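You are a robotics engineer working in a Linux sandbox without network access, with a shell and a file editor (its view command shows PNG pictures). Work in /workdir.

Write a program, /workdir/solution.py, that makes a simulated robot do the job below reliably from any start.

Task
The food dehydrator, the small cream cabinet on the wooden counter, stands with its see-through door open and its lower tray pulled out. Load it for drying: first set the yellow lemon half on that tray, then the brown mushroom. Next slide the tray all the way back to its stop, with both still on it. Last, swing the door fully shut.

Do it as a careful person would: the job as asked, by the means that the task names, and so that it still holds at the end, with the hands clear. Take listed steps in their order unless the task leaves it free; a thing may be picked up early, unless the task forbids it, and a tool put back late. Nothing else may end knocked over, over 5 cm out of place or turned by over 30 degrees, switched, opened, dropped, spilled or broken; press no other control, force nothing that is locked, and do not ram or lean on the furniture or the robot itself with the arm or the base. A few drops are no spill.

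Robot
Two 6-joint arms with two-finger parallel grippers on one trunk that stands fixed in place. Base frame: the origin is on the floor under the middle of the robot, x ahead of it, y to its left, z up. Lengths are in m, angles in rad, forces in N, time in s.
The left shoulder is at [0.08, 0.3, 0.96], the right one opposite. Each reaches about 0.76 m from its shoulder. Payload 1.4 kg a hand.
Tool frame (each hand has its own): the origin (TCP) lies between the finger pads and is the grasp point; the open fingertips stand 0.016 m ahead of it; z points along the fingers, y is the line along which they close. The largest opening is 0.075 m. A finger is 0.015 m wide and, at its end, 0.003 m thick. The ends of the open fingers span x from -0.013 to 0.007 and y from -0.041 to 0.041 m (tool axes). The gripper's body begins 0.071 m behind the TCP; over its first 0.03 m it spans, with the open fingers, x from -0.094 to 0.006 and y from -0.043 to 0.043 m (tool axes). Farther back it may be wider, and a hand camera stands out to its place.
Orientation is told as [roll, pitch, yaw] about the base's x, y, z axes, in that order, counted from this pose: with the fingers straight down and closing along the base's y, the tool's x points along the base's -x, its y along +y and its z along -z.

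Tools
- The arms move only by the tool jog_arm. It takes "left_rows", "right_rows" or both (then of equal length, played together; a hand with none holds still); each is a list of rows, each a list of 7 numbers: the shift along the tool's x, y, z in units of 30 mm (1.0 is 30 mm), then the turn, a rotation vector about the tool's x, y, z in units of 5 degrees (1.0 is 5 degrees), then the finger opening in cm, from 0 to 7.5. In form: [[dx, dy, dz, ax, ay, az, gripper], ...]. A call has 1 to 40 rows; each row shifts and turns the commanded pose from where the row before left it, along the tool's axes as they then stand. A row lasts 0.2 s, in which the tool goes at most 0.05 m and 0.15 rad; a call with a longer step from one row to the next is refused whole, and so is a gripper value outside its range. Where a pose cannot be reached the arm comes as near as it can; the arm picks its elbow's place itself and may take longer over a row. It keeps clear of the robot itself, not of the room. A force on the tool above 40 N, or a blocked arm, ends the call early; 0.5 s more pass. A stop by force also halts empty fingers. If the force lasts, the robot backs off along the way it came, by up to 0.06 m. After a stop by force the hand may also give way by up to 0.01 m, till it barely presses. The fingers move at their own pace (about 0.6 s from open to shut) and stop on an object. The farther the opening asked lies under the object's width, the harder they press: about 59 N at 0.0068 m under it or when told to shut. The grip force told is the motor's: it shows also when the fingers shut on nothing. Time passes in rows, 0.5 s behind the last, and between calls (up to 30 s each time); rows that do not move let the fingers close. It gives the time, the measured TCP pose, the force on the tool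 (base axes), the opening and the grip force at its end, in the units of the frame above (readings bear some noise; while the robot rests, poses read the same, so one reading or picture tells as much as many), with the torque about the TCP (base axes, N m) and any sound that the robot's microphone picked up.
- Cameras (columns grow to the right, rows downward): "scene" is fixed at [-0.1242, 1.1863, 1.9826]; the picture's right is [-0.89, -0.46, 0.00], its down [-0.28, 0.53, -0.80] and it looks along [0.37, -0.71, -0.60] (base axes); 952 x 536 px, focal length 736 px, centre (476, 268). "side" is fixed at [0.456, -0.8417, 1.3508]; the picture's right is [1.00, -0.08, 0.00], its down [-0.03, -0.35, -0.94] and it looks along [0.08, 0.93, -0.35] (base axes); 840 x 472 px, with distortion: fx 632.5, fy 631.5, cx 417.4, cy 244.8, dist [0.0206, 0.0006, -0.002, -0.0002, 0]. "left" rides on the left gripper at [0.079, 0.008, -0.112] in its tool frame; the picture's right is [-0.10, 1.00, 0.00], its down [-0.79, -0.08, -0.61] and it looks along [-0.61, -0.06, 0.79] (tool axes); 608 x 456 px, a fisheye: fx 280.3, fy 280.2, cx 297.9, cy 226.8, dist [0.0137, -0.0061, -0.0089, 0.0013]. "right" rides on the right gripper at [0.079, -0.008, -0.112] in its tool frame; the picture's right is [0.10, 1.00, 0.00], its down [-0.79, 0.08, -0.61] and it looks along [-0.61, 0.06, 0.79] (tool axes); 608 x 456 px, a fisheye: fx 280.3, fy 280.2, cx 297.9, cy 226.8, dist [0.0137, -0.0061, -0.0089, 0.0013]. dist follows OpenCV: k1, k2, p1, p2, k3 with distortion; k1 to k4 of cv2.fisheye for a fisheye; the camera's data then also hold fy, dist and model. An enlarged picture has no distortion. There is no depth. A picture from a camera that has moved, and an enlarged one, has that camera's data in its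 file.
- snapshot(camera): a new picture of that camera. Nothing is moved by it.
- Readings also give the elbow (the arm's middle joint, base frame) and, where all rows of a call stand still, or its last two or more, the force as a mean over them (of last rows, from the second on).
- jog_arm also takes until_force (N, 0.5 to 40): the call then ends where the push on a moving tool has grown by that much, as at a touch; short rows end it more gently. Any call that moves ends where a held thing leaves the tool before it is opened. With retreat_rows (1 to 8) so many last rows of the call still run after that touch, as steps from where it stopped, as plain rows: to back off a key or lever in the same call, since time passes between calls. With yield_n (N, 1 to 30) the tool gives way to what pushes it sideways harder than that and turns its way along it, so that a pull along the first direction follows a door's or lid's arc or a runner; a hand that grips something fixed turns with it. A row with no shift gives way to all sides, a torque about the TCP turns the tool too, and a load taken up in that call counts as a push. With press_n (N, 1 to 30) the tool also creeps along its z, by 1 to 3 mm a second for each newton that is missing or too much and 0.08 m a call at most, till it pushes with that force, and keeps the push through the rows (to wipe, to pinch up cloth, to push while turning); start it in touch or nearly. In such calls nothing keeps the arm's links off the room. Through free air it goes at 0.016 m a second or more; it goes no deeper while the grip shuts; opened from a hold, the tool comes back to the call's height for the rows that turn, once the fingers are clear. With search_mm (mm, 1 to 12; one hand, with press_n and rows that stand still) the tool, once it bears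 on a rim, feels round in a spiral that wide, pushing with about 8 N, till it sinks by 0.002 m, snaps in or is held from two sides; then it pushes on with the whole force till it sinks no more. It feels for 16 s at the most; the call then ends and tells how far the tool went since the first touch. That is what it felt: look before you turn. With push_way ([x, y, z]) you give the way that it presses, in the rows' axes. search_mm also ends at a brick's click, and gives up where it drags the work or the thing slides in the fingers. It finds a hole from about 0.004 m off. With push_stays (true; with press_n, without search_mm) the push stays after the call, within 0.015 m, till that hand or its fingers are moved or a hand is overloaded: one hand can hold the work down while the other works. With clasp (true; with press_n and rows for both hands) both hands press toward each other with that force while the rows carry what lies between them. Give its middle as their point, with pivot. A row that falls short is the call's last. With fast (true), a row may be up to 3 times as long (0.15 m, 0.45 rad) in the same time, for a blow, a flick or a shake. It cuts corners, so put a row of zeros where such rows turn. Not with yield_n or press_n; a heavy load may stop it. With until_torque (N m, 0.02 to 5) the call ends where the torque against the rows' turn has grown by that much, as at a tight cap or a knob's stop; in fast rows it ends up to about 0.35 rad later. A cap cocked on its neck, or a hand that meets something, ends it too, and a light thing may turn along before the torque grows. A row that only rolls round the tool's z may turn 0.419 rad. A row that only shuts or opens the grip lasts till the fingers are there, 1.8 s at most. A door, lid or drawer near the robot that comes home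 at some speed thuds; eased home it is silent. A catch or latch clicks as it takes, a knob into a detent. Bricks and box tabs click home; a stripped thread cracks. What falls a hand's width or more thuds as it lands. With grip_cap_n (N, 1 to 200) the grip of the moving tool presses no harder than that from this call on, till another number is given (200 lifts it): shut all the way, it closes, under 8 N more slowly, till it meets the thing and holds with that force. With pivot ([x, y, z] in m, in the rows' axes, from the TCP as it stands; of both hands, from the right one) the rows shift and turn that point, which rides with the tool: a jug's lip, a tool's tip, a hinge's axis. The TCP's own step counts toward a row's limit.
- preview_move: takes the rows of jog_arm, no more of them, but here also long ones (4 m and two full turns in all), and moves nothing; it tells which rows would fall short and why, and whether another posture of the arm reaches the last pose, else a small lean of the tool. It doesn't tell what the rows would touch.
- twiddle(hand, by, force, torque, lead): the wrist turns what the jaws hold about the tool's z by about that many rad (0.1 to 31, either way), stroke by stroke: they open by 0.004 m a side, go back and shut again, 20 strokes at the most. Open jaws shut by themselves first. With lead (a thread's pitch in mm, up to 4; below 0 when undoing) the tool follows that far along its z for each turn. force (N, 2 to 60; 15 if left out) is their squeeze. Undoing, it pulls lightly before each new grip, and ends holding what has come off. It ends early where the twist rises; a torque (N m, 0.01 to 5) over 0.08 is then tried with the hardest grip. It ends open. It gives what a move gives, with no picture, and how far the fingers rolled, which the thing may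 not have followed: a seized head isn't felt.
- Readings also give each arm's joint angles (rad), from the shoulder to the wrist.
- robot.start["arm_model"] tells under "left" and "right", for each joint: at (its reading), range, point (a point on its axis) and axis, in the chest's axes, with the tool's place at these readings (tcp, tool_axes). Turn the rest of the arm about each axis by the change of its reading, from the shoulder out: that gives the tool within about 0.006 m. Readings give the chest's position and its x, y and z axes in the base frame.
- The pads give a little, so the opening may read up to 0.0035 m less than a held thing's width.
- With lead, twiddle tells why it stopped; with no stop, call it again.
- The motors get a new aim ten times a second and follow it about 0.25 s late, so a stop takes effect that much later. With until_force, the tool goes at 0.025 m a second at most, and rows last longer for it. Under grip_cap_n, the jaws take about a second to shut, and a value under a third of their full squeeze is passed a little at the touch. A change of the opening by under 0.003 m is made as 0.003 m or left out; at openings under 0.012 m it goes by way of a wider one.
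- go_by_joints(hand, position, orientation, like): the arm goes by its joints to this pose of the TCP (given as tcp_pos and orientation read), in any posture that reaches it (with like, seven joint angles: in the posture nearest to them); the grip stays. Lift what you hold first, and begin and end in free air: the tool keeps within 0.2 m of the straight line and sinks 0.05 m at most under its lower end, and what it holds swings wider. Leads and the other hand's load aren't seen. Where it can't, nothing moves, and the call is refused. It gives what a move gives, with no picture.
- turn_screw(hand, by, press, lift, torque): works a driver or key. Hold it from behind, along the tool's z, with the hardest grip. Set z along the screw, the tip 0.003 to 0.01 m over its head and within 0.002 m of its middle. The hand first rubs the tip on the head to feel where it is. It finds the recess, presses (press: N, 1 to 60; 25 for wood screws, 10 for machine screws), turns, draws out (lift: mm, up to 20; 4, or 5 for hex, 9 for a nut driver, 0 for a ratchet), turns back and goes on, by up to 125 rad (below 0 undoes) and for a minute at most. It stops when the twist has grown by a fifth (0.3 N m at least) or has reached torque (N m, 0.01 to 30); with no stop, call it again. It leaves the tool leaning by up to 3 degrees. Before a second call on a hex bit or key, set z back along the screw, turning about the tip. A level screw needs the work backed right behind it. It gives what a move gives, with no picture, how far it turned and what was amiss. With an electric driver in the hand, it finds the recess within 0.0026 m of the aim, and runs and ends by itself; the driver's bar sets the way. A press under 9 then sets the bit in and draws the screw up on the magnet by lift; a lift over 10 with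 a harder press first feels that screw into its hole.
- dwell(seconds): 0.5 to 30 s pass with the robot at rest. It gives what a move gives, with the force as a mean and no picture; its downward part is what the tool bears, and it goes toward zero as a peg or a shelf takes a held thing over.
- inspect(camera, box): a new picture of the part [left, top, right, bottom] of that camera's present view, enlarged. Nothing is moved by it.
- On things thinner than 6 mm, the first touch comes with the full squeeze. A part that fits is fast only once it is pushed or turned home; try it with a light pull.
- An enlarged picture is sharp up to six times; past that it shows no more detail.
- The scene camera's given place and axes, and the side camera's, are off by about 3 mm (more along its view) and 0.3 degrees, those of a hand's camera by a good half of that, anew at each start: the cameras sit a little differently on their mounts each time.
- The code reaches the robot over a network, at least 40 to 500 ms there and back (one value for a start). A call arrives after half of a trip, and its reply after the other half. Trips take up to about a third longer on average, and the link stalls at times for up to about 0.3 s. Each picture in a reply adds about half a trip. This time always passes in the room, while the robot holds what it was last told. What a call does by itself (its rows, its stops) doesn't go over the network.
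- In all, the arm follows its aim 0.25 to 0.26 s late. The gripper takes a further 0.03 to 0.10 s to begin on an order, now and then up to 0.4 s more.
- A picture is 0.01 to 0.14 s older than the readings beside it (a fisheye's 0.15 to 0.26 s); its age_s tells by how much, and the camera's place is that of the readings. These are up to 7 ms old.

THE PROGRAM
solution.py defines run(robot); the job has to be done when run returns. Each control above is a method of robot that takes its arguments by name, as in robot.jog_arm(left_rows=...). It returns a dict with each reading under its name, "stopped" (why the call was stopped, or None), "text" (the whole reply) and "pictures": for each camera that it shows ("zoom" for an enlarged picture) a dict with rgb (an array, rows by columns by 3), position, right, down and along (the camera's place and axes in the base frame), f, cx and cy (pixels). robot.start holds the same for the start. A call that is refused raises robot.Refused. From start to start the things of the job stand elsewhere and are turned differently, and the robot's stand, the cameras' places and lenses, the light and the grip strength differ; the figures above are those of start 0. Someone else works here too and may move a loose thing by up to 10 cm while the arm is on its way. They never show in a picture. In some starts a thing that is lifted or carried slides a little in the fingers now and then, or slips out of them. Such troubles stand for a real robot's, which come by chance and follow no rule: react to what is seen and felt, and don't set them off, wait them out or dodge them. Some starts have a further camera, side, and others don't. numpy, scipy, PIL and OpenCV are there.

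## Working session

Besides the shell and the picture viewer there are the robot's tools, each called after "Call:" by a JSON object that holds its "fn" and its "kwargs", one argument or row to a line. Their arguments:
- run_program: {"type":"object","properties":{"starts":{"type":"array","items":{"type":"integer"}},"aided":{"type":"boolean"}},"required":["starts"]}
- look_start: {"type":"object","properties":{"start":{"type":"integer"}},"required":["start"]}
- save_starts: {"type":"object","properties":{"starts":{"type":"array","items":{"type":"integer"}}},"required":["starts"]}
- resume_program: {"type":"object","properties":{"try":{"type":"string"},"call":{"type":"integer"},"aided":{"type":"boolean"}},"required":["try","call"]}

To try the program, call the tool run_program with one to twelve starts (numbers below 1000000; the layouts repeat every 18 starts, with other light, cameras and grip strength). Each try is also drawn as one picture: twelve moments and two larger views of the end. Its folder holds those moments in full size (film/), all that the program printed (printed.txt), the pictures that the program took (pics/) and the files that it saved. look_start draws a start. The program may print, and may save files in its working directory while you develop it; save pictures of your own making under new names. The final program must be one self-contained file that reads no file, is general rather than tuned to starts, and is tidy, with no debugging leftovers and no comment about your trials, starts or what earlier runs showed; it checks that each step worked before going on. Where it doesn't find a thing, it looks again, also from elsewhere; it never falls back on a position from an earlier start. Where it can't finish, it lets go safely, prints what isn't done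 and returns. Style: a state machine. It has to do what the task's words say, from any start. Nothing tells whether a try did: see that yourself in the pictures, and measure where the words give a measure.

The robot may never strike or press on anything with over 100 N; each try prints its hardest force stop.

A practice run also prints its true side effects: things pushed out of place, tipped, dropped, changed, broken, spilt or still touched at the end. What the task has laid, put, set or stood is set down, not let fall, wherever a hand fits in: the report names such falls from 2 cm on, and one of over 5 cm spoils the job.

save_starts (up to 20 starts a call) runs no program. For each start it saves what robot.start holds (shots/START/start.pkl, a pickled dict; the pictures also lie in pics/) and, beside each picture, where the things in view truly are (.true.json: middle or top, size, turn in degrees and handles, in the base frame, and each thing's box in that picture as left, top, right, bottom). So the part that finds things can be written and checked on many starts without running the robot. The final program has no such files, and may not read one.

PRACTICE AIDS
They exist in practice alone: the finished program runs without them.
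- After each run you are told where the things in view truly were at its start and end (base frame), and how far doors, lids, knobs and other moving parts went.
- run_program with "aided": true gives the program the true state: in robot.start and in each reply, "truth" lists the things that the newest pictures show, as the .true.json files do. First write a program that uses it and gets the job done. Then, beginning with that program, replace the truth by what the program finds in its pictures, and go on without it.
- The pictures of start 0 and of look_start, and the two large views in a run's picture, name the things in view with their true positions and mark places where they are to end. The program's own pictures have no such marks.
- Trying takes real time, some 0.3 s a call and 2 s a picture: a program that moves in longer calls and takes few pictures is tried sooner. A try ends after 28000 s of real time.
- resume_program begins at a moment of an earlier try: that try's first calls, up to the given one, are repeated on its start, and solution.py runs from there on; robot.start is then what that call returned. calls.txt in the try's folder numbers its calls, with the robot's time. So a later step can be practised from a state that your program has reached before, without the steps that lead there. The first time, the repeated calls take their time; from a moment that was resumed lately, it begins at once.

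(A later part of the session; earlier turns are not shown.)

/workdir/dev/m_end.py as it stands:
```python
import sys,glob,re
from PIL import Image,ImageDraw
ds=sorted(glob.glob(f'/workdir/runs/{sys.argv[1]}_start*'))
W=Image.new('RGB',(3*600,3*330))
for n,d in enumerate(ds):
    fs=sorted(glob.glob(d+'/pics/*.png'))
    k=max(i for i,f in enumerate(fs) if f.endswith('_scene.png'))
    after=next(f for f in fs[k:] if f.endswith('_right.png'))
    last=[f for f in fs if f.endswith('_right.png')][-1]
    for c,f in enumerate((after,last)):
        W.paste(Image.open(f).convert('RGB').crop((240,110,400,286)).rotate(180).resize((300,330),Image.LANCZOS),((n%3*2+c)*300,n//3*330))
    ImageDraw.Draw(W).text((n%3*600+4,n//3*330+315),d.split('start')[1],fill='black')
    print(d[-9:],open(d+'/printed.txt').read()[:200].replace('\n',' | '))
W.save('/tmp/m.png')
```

View /tmp/m.png

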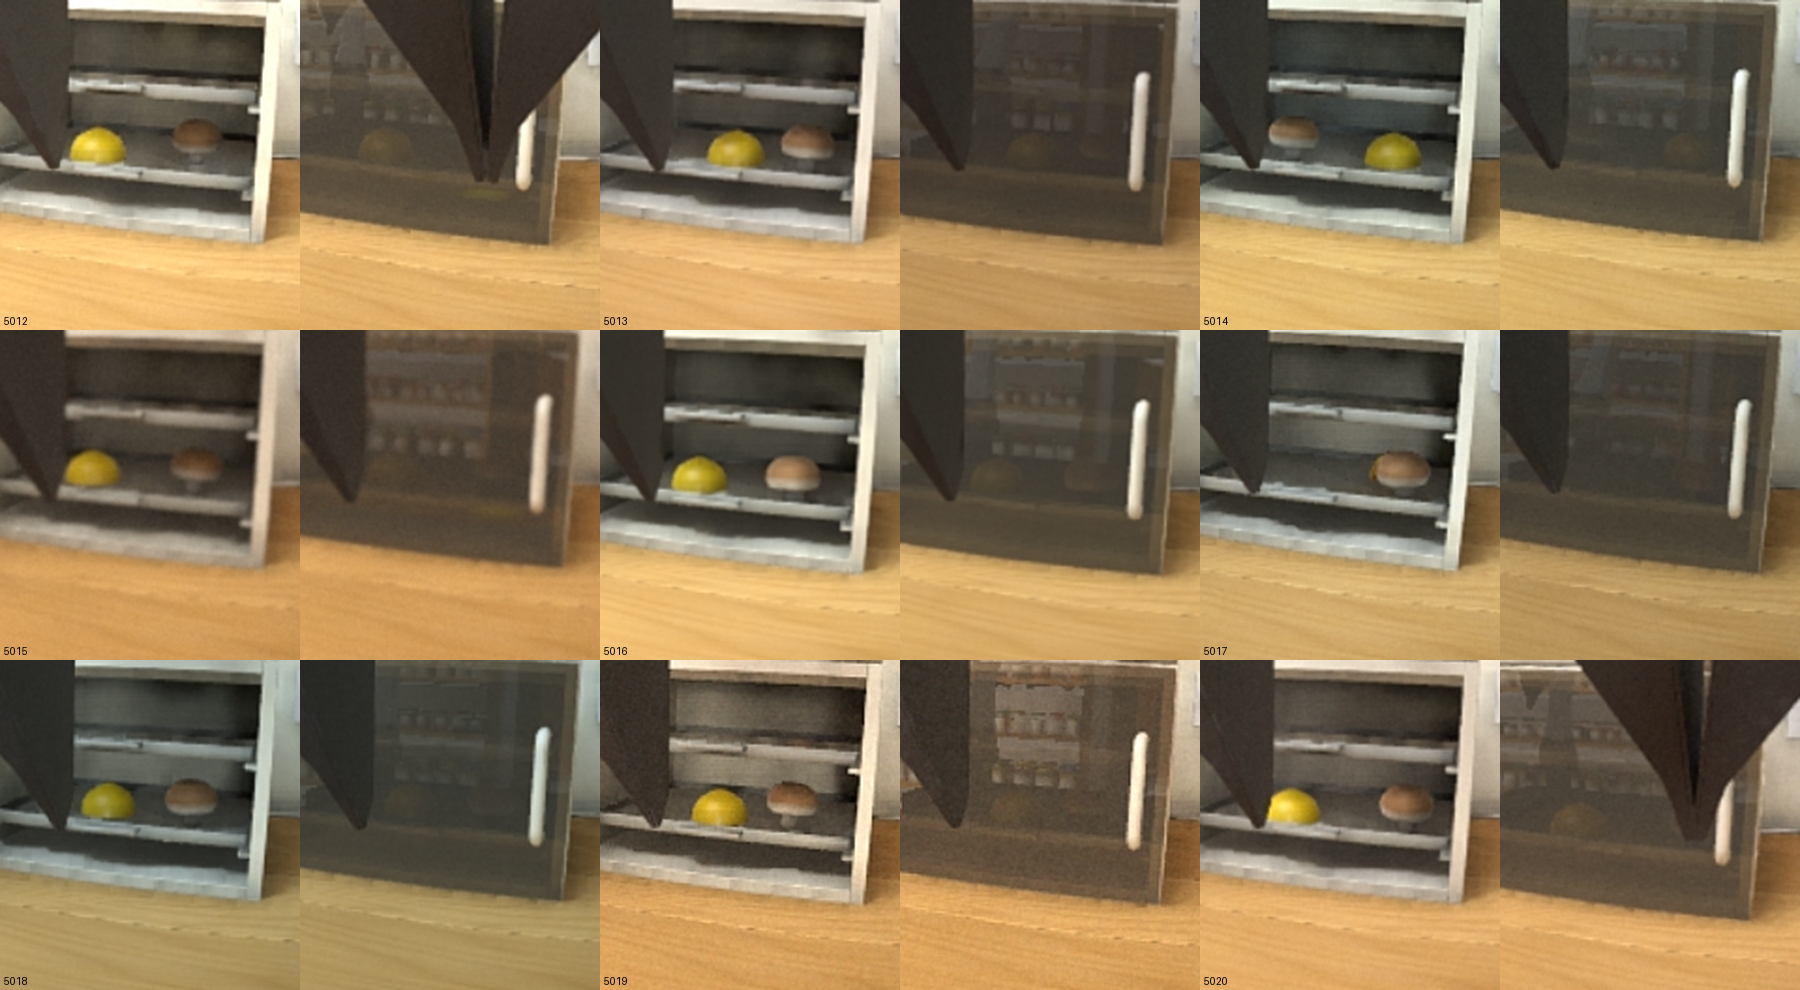

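View /workdir/runs/050_start5017/film.png

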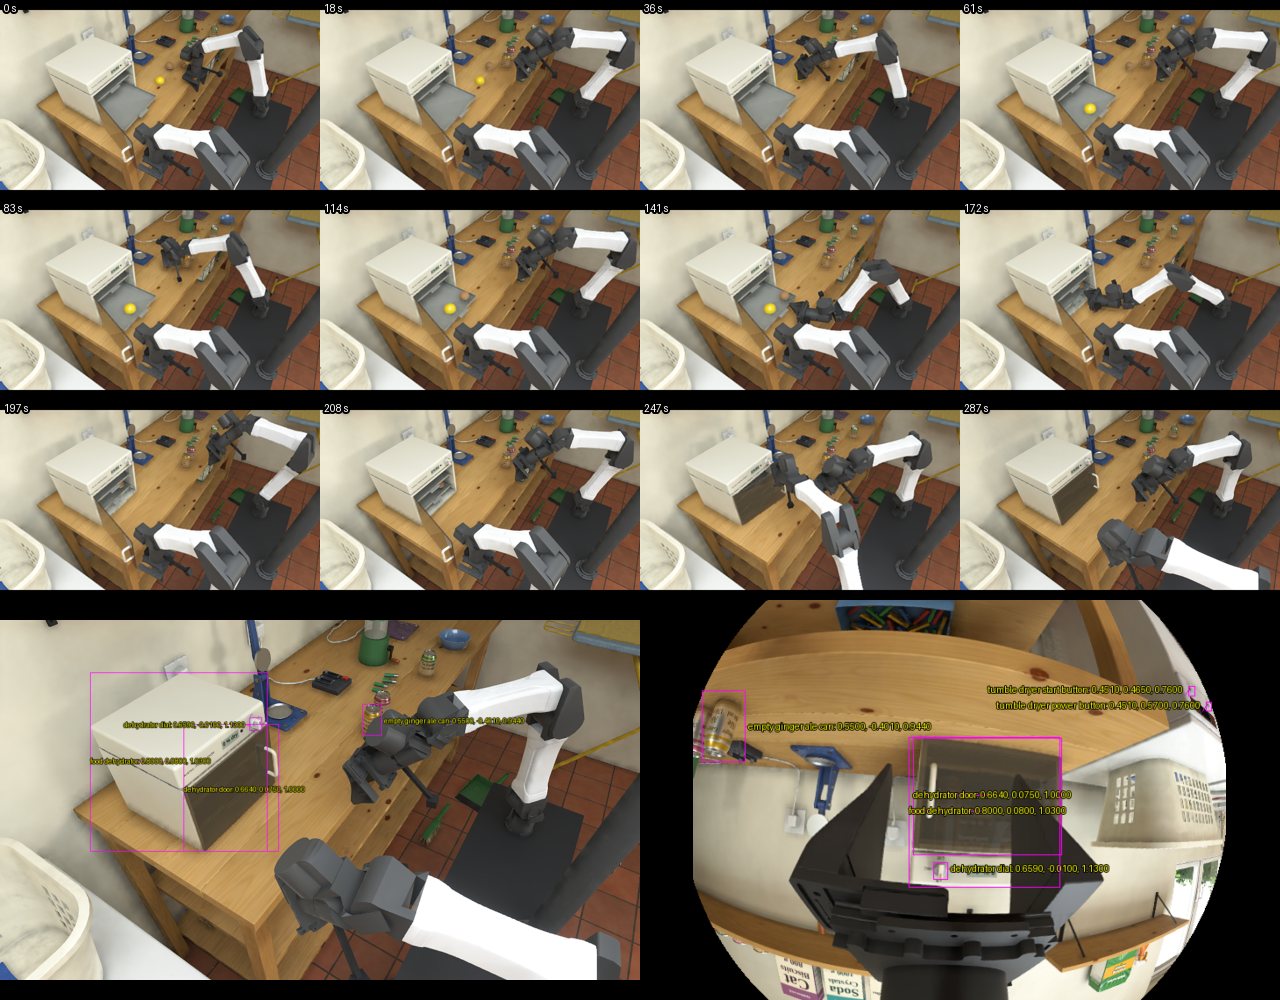

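Call:
{"fn": "run_program", "kwargs": {
  "starts": [5021,5022,5023,5024,5025,5026,5027,5028,5029]
}}

```text
start 5021: the program ran to its end; ended at 456 s after 221 calls; force stops 0; side effects: none; picture: runs/051_start5021/film.png
truly, at the start (base frame, m): lemon half middle [0.64, -0.279, 0.915], turned -176.0 degrees; lower dehydrator tray mesh top [0.69, -0.02, 0.943], turned -90.0 degrees; mushroom middle [0.681, -0.519, 0.922], turned -163.0 degrees; lower dehydrator tray middle [0.687, -0.02, 0.943], slid to 0.16 (shut 0.0, open 0.17); dehydrator door middle [0.576, 0.161, 1.0], turned to 108.0 degrees (shut 0.0, open 110.0); tumble dryer start button middle [0.501, 0.365, 0.76], slid to -0.0 (shut 0.0, open 0.002); tumble dryer power button middle [0.501, 0.47, 0.76], slid to -0.0 (shut 0.0, open 0.002); empty ginger ale can middle [0.6, -0.553, 0.944], turned -90.0 degrees; tumble dryer program dial middle [0.493, 0.625, 0.776], turned to 0.0 degrees (shut 0.0, open 315.0); empty lemonade can middle [0.61, -0.638, 0.944], turned -90.0 degrees; dehydrator dial middle [0.709, -0.11, 1.13], turned to 0.0 degrees (shut 0.0, open 180.0)
truly, at the end (base frame, m): lower dehydrator tray middle [0.847, -0.02, 0.943], slid to 0.0 (shut 0.0, open 0.17); dehydrator door middle [0.715, -0.025, 1.0], turned to 0.0 degrees (shut 0.0, open 110.0); dehydrator dial middle [0.709, -0.11, 1.13], turned to 0.0 degrees (shut 0.0, open 180.0); tumble dryer start button middle [0.501, 0.365, 0.76], slid to -0.0 (shut 0.0, open 0.002); upper dehydrator tray middle [0.847, -0.02, 1.018], slid to 0.0 (shut 0.0, open 0.17); tumble dryer power button middle [0.501, 0.47, 0.76], slid to -0.0 (shut 0.0, open 0.002); food dehydrator middle [0.85, -0.02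, 1.03], turned -90.0 degrees
truly, parts that move: lower dehydrator tray slides from 0 (shut) to 170 (open) mm: 160 at the start, -0 to 160 on the way, 0 at the end; dehydrator door turns from 0 (shut) to 110 (open) degrees: 108 at the start, -0 to 108 on the way, 0 at the end; tumble dryer start button slides from 0 (shut) to 2 (open) mm: -0 at the start, -0 to -0 on the way, -0 at the end; tumble dryer power button slides from 0 (shut) to 2 (open) mm: -0 at the start, -0 to -0 on the way, -0 at the end; tumble dryer program dial turns from 0 (shut) to 315 (open) degrees: 0 at the start, 0 to 0 on the way, 0 at the end; dehydrator dial turns from 0 (shut) to 180 (open) degrees: 0 at the start, 0 to 0 on the way, 0 at the end; upper dehydrator tray slides from 0 (shut) to 170 (open) mm: 0 at the start, 0 to 0 on the way, 0 at the end; clothes peg jaw turns from 0 (shut) to 14 (open) degrees: -0 at the start, -0 to -0 on the way, -0 at the end

start 5022: the program ran to its end; ended at 255 s after 109 calls; force stops 0; side effects: none; picture: runs/051_start5022/film.png
truly, at the start (base frame, m): lemon half middle [0.588, -0.134, 0.915], turned -30.0 degrees; lower dehydrator tray mesh top [0.69, 0.03, 0.943], turned -90.0 degrees; mushroom middle [0.684, -0.282, 0.922], turned -33.0 degrees; lower dehydrator tray middle [0.687, 0.03, 0.943], slid to 0.16 (shut 0.0, open 0.17); dehydrator door middle [0.576, 0.211, 1.0], turned to 108.0 degrees (shut 0.0, open 110.0); empty ginger ale can middle [0.6, -0.396, 0.944], turned -90.0 degrees; tumble dryer start button middle [0.501, 0.415, 0.76], slid to -0.0 (shut 0.0, open 0.002); empty lemonade can middle [0.61, -0.481, 0.944], turned -90.0 degrees; tumble dryer power button middle [0.501, 0.52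, 0.76], slid to -0.0 (shut 0.0, open 0.002); rechargeable battery middle [0.68, -0.611, 0.907], turned -90.0 degrees; tumble dryer program dial middle [0.493, 0.675, 0.776], turned to 0.0 degrees (shut 0.0, open 315.0)
truly, at the end (base frame, m): lower dehydrator tray middle [0.847, 0.03, 0.943], slid to 0.0 (shut 0.0, open 0.17); dehydrator door middle [0.715, 0.025, 1.0], turned to 0.0 degrees (shut 0.0, open 110.0); dehydrator dial middle [0.709, -0.06, 1.13], turned to 0.0 degrees (shut 0.0, open 180.0); empty ginger ale can middle [0.6, -0.396, 0.944], turned -90.0 degrees; tumble dryer start button middle [0.501, 0.415, 0.76], slid to -0.0 (shut 0.0, open 0.002); upper dehydrator tray middle [0.847, 0.03, 1.018], slid to 0.0 (shut 0.0, open 0.17); tumble dryer power button middle [0.501, 0.52, 0.76], slid to -0.0 (shut 0.0, open 0.002); food dehydrator middle [0.85, 0.03, 1.03], turned -90.0 degrees; empty lemonade can middle [0.61, -0.481, 0.944], turned -90.0 degrees
truly, parts that move: lower dehydrator tray slides from 0 (shut) to 170 (open) mm: 160 at the start, -0 to 160 on the way, 0 at the end; dehydrator door turns from 0 (shut) to 110 (open) degrees: 108 at the start, 0 to 108 on the way, 0 at the end; tumble dryer start button slides from 0 (shut) to 2 (open) mm: -0 at the start, -0 to -0 on the way, -0 at the end; tumble dryer power button slides from 0 (shut) to 2 (open) mm: -0 at the start, -0 to -0 on the way, -0 at the end; tumble dryer program dial turns from 0 (shut) to 315 (open) degrees: 0 at the start, 0 to 0 on the way, 0 at the end; dehydrator dial turns from 0 (shut) to 180 (open) degrees: 0 at the start, 0 to 0 on the way, 0 at the end; upper dehydrator tray slides from 0 (shut) to 170 (open) mm: 0 at the start, 0 to 0 on the way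, 0 at the end; clothes peg jaw turns from 0 (shut) to 14 (open) degrees: -0 at the start, -0 to -0 on the way, -0 at the end

start 5023: the program ran to its end; ended at 313 s after 126 calls; force stops 0; side effects: none; picture: runs/051_start5023/film.png
truly, at the start (base frame, m): lemon half middle [0.698, -0.176, 0.915], turned 33.0 degrees; lower dehydrator tray mesh top [0.74, -0.02, 0.943], turned -90.0 degrees; mushroom middle [0.59, -0.198, 0.922], turned 121.0 degrees; lower dehydrator tray middle [0.737, -0.02, 0.943], slid to 0.16 (shut 0.0, open 0.17); dehydrator door middle [0.626, 0.161, 1.0], turned to 108.0 degrees (shut 0.0, open 110.0); tumble dryer start button middle [0.551, 0.365, 0.76], slid to -0.0 (shut 0.0, open 0.002); tumble dryer power button middle [0.551, 0.47, 0.76], slid to -0.0 (shut 0.0, open 0.002); empty ginger ale can middle [0.65, -0.343, 0.944], turned -90.0 degrees; empty lemonade can middle [0.66, -0.428, 0.944], turned -90.0 degrees; tumble dryer program dial middle [0.543, 0.625, 0.776], turned to 0.0 degrees (shut 0.0, open 315.0); rechargeable battery middle [0.73, -0.558, 0.907], turned -90.0 degrees
truly, at the end (base frame, m): lower dehydrator tray middle [0.897, -0.02, 0.943], slid to 0.0 (shut 0.0, open 0.17); dehydrator door middle [0.765, -0.025, 1.0], turned to 0.0 degrees (shut 0.0, open 110.0); empty ginger ale can middle [0.65, -0.343, 0.944], turned -90.0 degrees; dehydrator dial middle [0.759, -0.11, 1.13], turned to 0.0 degrees (shut 0.0, open 180.0); empty lemonade can middle [0.66, -0.428, 0.944], turned -90.0 degrees; tumble dryer start button middle [0.551, 0.365, 0.76], slid to -0.0 (shut 0.0, open 0.002); upper dehydrator tray middle [0.897, -0.02, 1.018], slid to 0.0 (shut 0.0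, open 0.17); tumble dryer power button middle [0.551, 0.47, 0.76], slid to -0.0 (shut 0.0, open 0.002); food dehydrator middle [0.9, -0.02, 1.03], turned -90.0 degrees
truly, parts that move: lower dehydrator tray slides from 0 (shut) to 170 (open) mm: 160 at the start, -0 to 160 on the way, 0 at the end; dehydrator door turns from 0 (shut) to 110 (open) degrees: 108 at the start, -0 to 108 on the way, 0 at the end; tumble dryer start button slides from 0 (shut) to 2 (open) mm: -0 at the start, -0 to -0 on the way, -0 at the end; tumble dryer power button slides from 0 (shut) to 2 (open) mm: -0 at the start, -0 to -0 on the way, -0 at the end; tumble dryer program dial turns from 0 (shut) to 315 (open) degrees: 0 at the start, 0 to 0 on the way, 0 at the end; dehydrator dial turns from 0 (shut) to 180 (open) degrees: 0 at the start, 0 to 0 on the way, 0 at the end; upper dehydrator tray slides from 0 (shut) to 170 (open) mm: 0 at the start, 0 to 0 on the way, 0 at the end; can crusher lever turns from 0 (shut) to 104 (open) degrees: -0 at the start, -0 to -0 on the way, -0 at the end

start 5024: the program ran to its end; ended at 271 s after 121 calls; force stops 0; side effects: none; picture: runs/051_start5024/film.png
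truly, at the start (base frame, m): lemon half middle [0.646, -0.318, 0.915], turned 23.0 degrees; lower dehydrator tray mesh top [0.69, 0.03, 0.943], turned -90.0 degrees; mushroom middle [0.523, -0.403, 0.922], turned 171.0 degrees; lower dehydrator tray middle [0.687, 0.03, 0.943], slid to 0.16 (shut 0.0, open 0.17); dehydrator door middle [0.576, 0.211, 1.0], turned to 108.0 degrees (shut 0.0, open 110.0); tumble dryer start button middle [0.501, 0.415, 0.76], slid to -0.0 (shut 0.0, open 0.002); empty ginger ale can middle [0.6, -0.475, 0.944], turned -90.0 degrees; tumble dryer power button middle [0.501, 0.52, 0.76], slid to -0.0 (shut 0.0, open 0.002); empty lemonade can middle [0.61, -0.56, 0.944], turned -90.0 degrees; tumble dryer program dial middle [0.493, 0.675, 0.776], turned to 0.0 degrees (shut 0.0, open 315.0)
truly, at the end (base frame, m): lower dehydrator tray middle [0.847, 0.03, 0.943], slid to 0.0 (shut 0.0, open 0.17); dehydrator door middle [0.715, 0.025, 1.0], turned to 0.0 degrees (shut 0.0, open 110.0); dehydrator dial middle [0.709, -0.06, 1.13], turned to 0.0 degrees (shut 0.0, open 180.0); tumble dryer start button middle [0.501, 0.415, 0.76], slid to -0.0 (shut 0.0, open 0.002); upper dehydrator tray middle [0.847, 0.03, 1.018], slid to 0.0 (shut 0.0, open 0.17); empty ginger ale can middle [0.6, -0.475, 0.944], turned -90.0 degrees; tumble dryer power button middle [0.501, 0.52, 0.76], slid to -0.0 (shut 0.0, open 0.002); food dehydrator middle [0.85, 0.03, 1.03], turned -90.0 degrees
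truly, parts that move: lower dehydrator tray slides from 0 (shut) to 170 (open) mm: 160 at the start, -0 to 160 on the way, 0 at the end; dehydrator door turns from 0 (shut) to 110 (open) degrees: 108 at the start, -0 to 108 on the way, 0 at the end; tumble dryer start button slides from 0 (shut) to 2 (open) mm: -0 at the start, -0 to -0 on the way, -0 at the end; tumble dryer power button slides from 0 (shut) to 2 (open) mm: -0 at the start, -0 to -0 on the way, -0 at the end; tumble dryer program dial turns from 0 (shut) to 315 (open) degrees: 0 at the start, 0 to 0 on the way, 0 at the end; dehydrator dial turns from 0 (shut) to 180 (open) degrees: 0 at the start, 0 to 0 on the way, 0 at the end; charger switch turns from -7 (shut) to 7 (open) degrees: -7 at the start, -7 to -7 on the way, -7 at the end; left charger contact slides from 0 (shut) to 7 (open) mm: -0 at the start, -0 to -0 on the way, -0 at the end

start 5025: the program ran to its end; ended at 273 s after 115 calls; force stops 0; side effects: none; picture: runs/051_start5025/film.png
truly, at the start (base frame, m): lemon half middle [0.551, -0.16, 0.915], turned -25.0 degrees; lower dehydrator tray mesh top [0.69, -0.02, 0.943], turned -90.0 degrees; mushroom middle [0.526, -0.287, 0.922], turned 159.0 degrees; lower dehydrator tray middle [0.687, -0.02, 0.943], slid to 0.16 (shut 0.0, open 0.17); dehydrator door middle [0.576, 0.161, 1.0], turned to 108.0 degrees (shut 0.0, open 110.0); tumble dryer start button middle [0.501, 0.365, 0.76], slid to -0.0 (shut 0.0, open 0.002); empty ginger ale can middle [0.6, -0.347, 0.944], turned -90.0 degrees; tumble dryer power button middle [0.501, 0.47, 0.76], slid to -0.0 (shut 0.0, open 0.002); empty lemonade can middle [0.61, -0.432, 0.944], turned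 -90.0 degrees; tumble dryer program dial middle [0.493, 0.625, 0.776], turned to 0.0 degrees (shut 0.0, open 315.0); rechargeable battery middle [0.68, -0.562, 0.907], turned -90.0 degrees; rechargeable battery middle [0.692, -0.602, 0.907], turned -81.0 degrees; dehydrator dial middle [0.709, -0.11, 1.13], turned to 0.0 degrees (shut 0.0, open 180.0); rechargeable battery middle [0.68, -0.642, 0.907], turned -72.0 degrees
truly, at the end (base frame, m): lower dehydrator tray middle [0.847, -0.02, 0.943], slid to 0.0 (shut 0.0, open 0.17); dehydrator door middle [0.714, -0.025, 1.0], turned to 0.0 degrees (shut 0.0, open 110.0); empty ginger ale can middle [0.6, -0.347, 0.944], turned -90.0 degrees; dehydrator dial middle [0.709, -0.11, 1.13], turned to 0.0 degrees (shut 0.0, open 180.0); empty lemonade can middle [0.61, -0.432, 0.944], turned -90.0 degrees; tumble dryer start button middle [0.501, 0.365, 0.76], slid to -0.0 (shut 0.0, open 0.002); upper dehydrator tray middle [0.847, -0.02, 1.018], slid to 0.0 (shut 0.0, open 0.17); tumble dryer power button middle [0.501, 0.47, 0.76], slid to -0.0 (shut 0.0, open 0.002); food dehydrator middle [0.85, -0.02, 1.03], turned -90.0 degrees
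truly, parts that move: lower dehydrator tray slides from 0 (shut) to 170 (open) mm: 160 at the start, -0 to 160 on the way, 0 at the end; dehydrator door turns from 0 (shut) to 110 (open) degrees: 108 at the start, -0 to 108 on the way, 0 at the end; tumble dryer start button slides from 0 (shut) to 2 (open) mm: -0 at the start, -0 to -0 on the way, -0 at the end; tumble dryer power button slides from 0 (shut) to 2 (open) mm: -0 at the start, -0 to -0 on the way, -0 at the end; tumble dryer program dial turns from 0 (shut) to 315 (open) degrees: 0 at the start, 0 to 0 on the way, 0 at the end; dehydrator dial turns from 0 (shut) to 180 (open) degrees: 0 at the start, 0 to 0 on the way, 0 at the end; upper dehydrator tray slides from 0 (shut) to 170 (open) mm: 0 at the start, 0 to 0 on the way, 0 at the end; clothes peg jaw turns from 0 (shut) to 14 (open) degrees: -0 at the start, -0 to -0 on the way, -0 at the end

start 5026: the program ran to its end; ended at 257 s after 114 calls; force stops 0; side effects: mushroom broken; picture: runs/051_start5026/film.png
truly, at the start (base frame, m): lemon half middle [0.58, -0.27, 0.915], turned -115.0 degrees; lower dehydrator tray mesh top [0.69, 0.03, 0.943], turned -90.0 degrees; mushroom middle [0.684, -0.286, 0.922], turned -48.0 degrees; lower dehydrator tray middle [0.687, 0.03, 0.943], slid to 0.16 (shut 0.0, open 0.17); dehydrator door middle [0.576, 0.211, 1.0], turned to 108.0 degrees (shut 0.0, open 110.0); tumble dryer start button middle [0.501, 0.415, 0.76], slid to -0.0 (shut 0.0, open 0.002); empty ginger ale can middle [0.6, -0.47, 0.944], turned -90.0 degrees; tumble dryer power button middle [0.501, 0.52, 0.76], slid to -0.0 (shut 0.0, open 0.002); empty lemonade can middle [0.61, -0.555, 0.944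], turned -90.0 degrees; tumble dryer program dial middle [0.493, 0.675, 0.776], turned to 0.0 degrees (shut 0.0, open 315.0)
truly, at the end (base frame, m): lower dehydrator tray middle [0.847, 0.03, 0.943], slid to 0.0 (shut 0.0, open 0.17); dehydrator door middle [0.715, 0.025, 1.0], turned to 0.0 degrees (shut 0.0, open 110.0); dehydrator dial middle [0.709, -0.06, 1.13], turned to 0.0 degrees (shut 0.0, open 180.0); tumble dryer start button middle [0.501, 0.415, 0.76], slid to -0.0 (shut 0.0, open 0.002); empty ginger ale can middle [0.6, -0.47, 0.944], turned -90.0 degrees; upper dehydrator tray middle [0.847, 0.03, 1.018], slid to 0.0 (shut 0.0, open 0.17); tumble dryer power button middle [0.501, 0.52, 0.76], slid to -0.0 (shut 0.0, open 0.002); food dehydrator middle [0.85, 0.03, 1.03], turned -90.0 degrees
truly, parts that move: lower dehydrator tray slides from 0 (shut) to 170 (open) mm: 160 at the start, -0 to 160 on the way, 0 at the end; dehydrator door turns from 0 (shut) to 110 (open) degrees: 108 at the start, -0 to 108 on the way, 0 at the end; tumble dryer start button slides from 0 (shut) to 2 (open) mm: -0 at the start, -0 to -0 on the way, -0 at the end; tumble dryer power button slides from 0 (shut) to 2 (open) mm: -0 at the start, -0 to -0 on the way, -0 at the end; tumble dryer program dial turns from 0 (shut) to 315 (open) degrees: 0 at the start, 0 to 0 on the way, 0 at the end; dehydrator dial turns from 0 (shut) to 180 (open) degrees: 0 at the start, 0 to 0 on the way, 0 at the end; upper dehydrator tray slides from 0 (shut) to 170 (open) mm: 0 at the start, 0 to 0 on the way, 0 at the end; clothes peg jaw turns from 0 (shut) to 14 (open) degrees: -0 at the start, -0 to -0 on the way, -0 at the end

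start 5027: the program ran to its end; ended at 299 s after 117 calls; force stops 0; side effects: none; picture: runs/051_start5027/film.png
truly, at the start (base frame, m): lemon half middle [0.616, -0.079, 0.915], turned 55.0 degrees; lower dehydrator tray mesh top [0.69, 0.13, 0.943], turned -90.0 degrees; mushroom middle [0.568, -0.248, 0.922], turned 50.0 degrees; lower dehydrator tray middle [0.687, 0.13, 0.943], slid to 0.16 (shut 0.0, open 0.17); dehydrator door middle [0.576, 0.311, 1.0], turned to 108.0 degrees (shut 0.0, open 110.0); empty ginger ale can middle [0.6, -0.335, 0.944], turned -90.0 degrees; empty lemonade can middle [0.61, -0.42, 0.944], turned -90.0 degrees; tumble dryer start button middle [0.501, 0.515, 0.76], slid to -0.0 (shut 0.0, open 0.002); rechargeable battery middle [0.68, -0.55, 0.907], turned -90.0 degrees; tumble dryer power button middle [0.501, 0.62, 0.76], slid to -0.0 (shut 0.0, open 0.002); rechargeable battery middle [0.692, -0.59, 0.907], turned -81.0 degrees; rechargeable battery middle [0.68, -0.63, 0.907], turned -72.0 degrees
truly, at the end (base frame, m): lower dehydrator tray middle [0.847, 0.13, 0.943], slid to 0.0 (shut 0.0, open 0.17); dehydrator door middle [0.714, 0.125, 1.0], turned to 0.0 degrees (shut 0.0, open 110.0); dehydrator dial middle [0.709, 0.04, 1.13], turned to 0.0 degrees (shut 0.0, open 180.0); tumble dryer start button middle [0.501, 0.515, 0.76], slid to -0.0 (shut 0.0, open 0.002); empty ginger ale can middle [0.6, -0.335, 0.944], turned -90.0 degrees; upper dehydrator tray middle [0.847, 0.13, 1.018], slid to 0.0 (shut 0.0, open 0.17); tumble dryer power button middle [0.501, 0.62, 0.76], slid to -0.0 (shut 0.0, open 0.002); food dehydrator middle [0.85, 0.13, 1.03], turned -90.0 degrees
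truly, parts that move: lower dehydrator tray slides from 0 (shut) to 170 (open) mm: 160 at the start, -0 to 160 on the way, 0 at the end; dehydrator door turns from 0 (shut) to 110 (open) degrees: 108 at the start, 0 to 108 on the way, 0 at the end; tumble dryer start button slides from 0 (shut) to 2 (open) mm: -0 at the start, -0 to -0 on the way, -0 at the end; tumble dryer power button slides from 0 (shut) to 2 (open) mm: -0 at the start, -0 to -0 on the way, -0 at the end; dehydrator dial turns from 0 (shut) to 180 (open) degrees: 0 at the start, 0 to 0 on the way, 0 at the end; upper dehydrator tray slides from 0 (shut) to 170 (open) mm: 0 at the start, 0 to 0 on the way, 0 at the end; charger switch turns from -7 (shut) to 7 (open) degrees: -7 at the start, -7 to -7 on the way, -7 at the end; left charger contact slides from 0 (shut) to 7 (open) mm: -0 at the start, -0 to -0 on the way, -0 at the end
the right arm: stopped in row 9 (right hand): the held thing left the tool; the commanded pose is now the measured one

start 5028: the program ran to its end; ended at 269 s after 109 calls; force stops 0; side effects: none; picture: runs/051_start5028/film.png
truly, at the start (base frame, m): lemon half middle [0.535, -0.222, 0.915], turned 136.0 degrees; lower dehydrator tray mesh top [0.64, 0.03, 0.943], turned -90.0 degrees; mushroom middle [0.597, -0.33, 0.922], turned 122.0 degrees; lower dehydrator tray middle [0.637, 0.03, 0.943], slid to 0.16 (shut 0.0, open 0.17); dehydrator door middle [0.526, 0.211, 1.0], turned to 108.0 degrees (shut 0.0, open 110.0); tumble dryer start button middle [0.451, 0.415, 0.76], slid to -0.0 (shut 0.0, open 0.002); empty ginger ale can middle [0.55, -0.477, 0.944], turned -90.0 degrees; tumble dryer power button middle [0.451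, 0.52, 0.76], slid to -0.0 (shut 0.0, open 0.002); empty lemonade can middle [0.56, -0.562, 0.944], turned -90.0 degrees; tumble dryer program dial middle [0.443, 0.675, 0.776], turned to 0.0 degrees (shut 0.0, open 315.0); upper dehydrator tray middle [0.797, 0.03, 1.018], slid to 0.0 (shut 0.0, open 0.17); dehydrator dial middle [0.659, -0.06, 1.13], turned to 0.0 degrees (shut 0.0, open 180.0)
truly, at the end (base frame, m): dehydrator door middle [0.665, 0.025, 1.0], turned to 0.0 degrees (shut 0.0, open 110.0); dehydrator dial middle [0.659, -0.06, 1.13], turned to 0.0 degrees (shut 0.0, open 180.0); tumble dryer start button middle [0.451, 0.415, 0.76], slid to -0.0 (shut 0.0, open 0.002); empty ginger ale can middle [0.55, -0.477, 0.944], turned -90.0 degrees; tumble dryer power button middle [0.451, 0.52, 0.76], slid to -0.0 (shut 0.0, open 0.002); food dehydrator middle [0.8, 0.03, 1.03], turned -90.0 degrees
truly, parts that move: lower dehydrator tray slides from 0 (shut) to 170 (open) mm: 160 at the start, -0 to 160 on the way, 0 at the end; dehydrator door turns from 0 (shut) to 110 (open) degrees: 108 at the start, 0 to 108 on the way, 0 at the end; tumble dryer start button slides from 0 (shut) to 2 (open) mm: -0 at the start, -0 to -0 on the way, -0 at the end; tumble dryer power button slides from 0 (shut) to 2 (open) mm: -0 at the start, -0 to -0 on the way, -0 at the end; tumble dryer program dial turns from 0 (shut) to 315 (open) degrees: 0 at the start, 0 to 0 on the way, 0 at the end; upper dehydrator tray slides from 0 (shut) to 170 (open) mm: 0 at the start, 0 to 0 on the way, 0 at the end; dehydrator dial turns from 0 (shut) to 180 (open) degrees: 0 at the start, 0 to 0 on the way, 0 at the end; clothes peg jaw turns from 0 (shut) to 14 (open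) degrees: -0 at the start, -0 to -0 on the way, -0 at the end

start 5029: the program ran to its end; ended at 501 s after 189 calls; force stops 0; side effects: none; picture: runs/051_start5029/film.png
truly, at the start (base frame, m): lemon half middle [0.628, -0.33, 0.915], turned 144.0 degrees; lower dehydrator tray mesh top [0.69, -0.07, 0.943], turned -90.0 degrees; mushroom middle [0.531, -0.491, 0.922], turned 59.0 degrees; lower dehydrator tray middle [0.687, -0.07, 0.943], slid to 0.16 (shut 0.0, open 0.17); dehydrator door middle [0.576, 0.111, 1.0], turned to 108.0 degrees (shut 0.0, open 110.0); tumble dryer start button middle [0.501, 0.315, 0.76], slid to -0.0 (shut 0.0, open 0.002); tumble dryer power button middle [0.501, 0.42, 0.76], slid to -0.0 (shut 0.0, open 0.002); tumble dryer program dial middle [0.493, 0.575, 0.776], turned to 0.0 degrees (shut 0.0, open 315.0); empty ginger ale can middle [0.6, -0.6, 0.944], turned -90.0 degrees; dehydrator dial middle [0.709, -0.16, 1.13], turned to 0.0 degrees (shut 0.0, open 180.0); empty lemonade can middle [0.61, -0.685, 0.944], turned -90.0 degrees
truly, at the end (base frame, m): lower dehydrator tray middle [0.847, -0.07, 0.943], slid to 0.0 (shut 0.0, open 0.17); dehydrator door middle [0.715, -0.075, 1.0], turned to 0.0 degrees (shut 0.0, open 110.0); dehydrator dial middle [0.709, -0.16, 1.13], turned to 0.0 degrees (shut 0.0, open 180.0); tumble dryer start button middle [0.501, 0.315, 0.76], slid to -0.0 (shut 0.0, open 0.002); upper dehydrator tray middle [0.847, -0.07, 1.018], slid to 0.0 (shut 0.0, open 0.17); tumble dryer power button middle [0.501, 0.42, 0.76], slid to -0.0 (shut 0.0, open 0.002); food dehydrator middle [0.85, -0.07, 1.03], turned -90.0 degrees
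truly, parts that move: lower dehydrator tray slides from 0 (shut) to 170 (open) mm: 160 at the start, -0 to 160 on the way, 0 at the end; dehydrator door turns from 0 (shut) to 110 (open) degrees: 108 at the start, 0 to 108 on the way, 0 at the end; tumble dryer start button slides from 0 (shut) to 2 (open) mm: -0 at the start, -0 to -0 on the way, -0 at the end; tumble dryer power button slides from 0 (shut) to 2 (open) mm: -0 at the start, -0 to -0 on the way, -0 at the end; tumble dryer program dial turns from 0 (shut) to 315 (open) degrees: 0 at the start, 0 to 0 on the way, 0 at the end; dehydrator dial turns from 0 (shut) to 180 (open) degrees: 0 at the start, 0 to 0 on the way, 0 at the end; upper dehydrator tray slides from 0 (shut) to 170 (open) mm: 0 at the start, 0 to 0 on the way, 0 at the end; clothes peg jaw turns from 0 (shut) to 14 (open) degrees: -0 at the start, -0 to -0 on the way, -0 at the end
```

```bash
cd /workdir/dev; md5sum ../solution.py; ls ../runs | tail -12; python3 m_end.py 051
```

```text
34966603af17b311eb543ad677660f76  ../solution.py
050_start5018
050_start5019
050_start5020
051_start5021
051_start5022
051_start5023
051_start5024
051_start5025
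051_start5026
051_start5027
051_start5028
051_start5029
start5021 
start5022 
start5023 
start5024 
start5025 
start5026 
start5027 the right arm: stopped in row 9 (right hand): the held thing left the tool; the commanded pose is now the measured one | 
start5028 
start5029 
```

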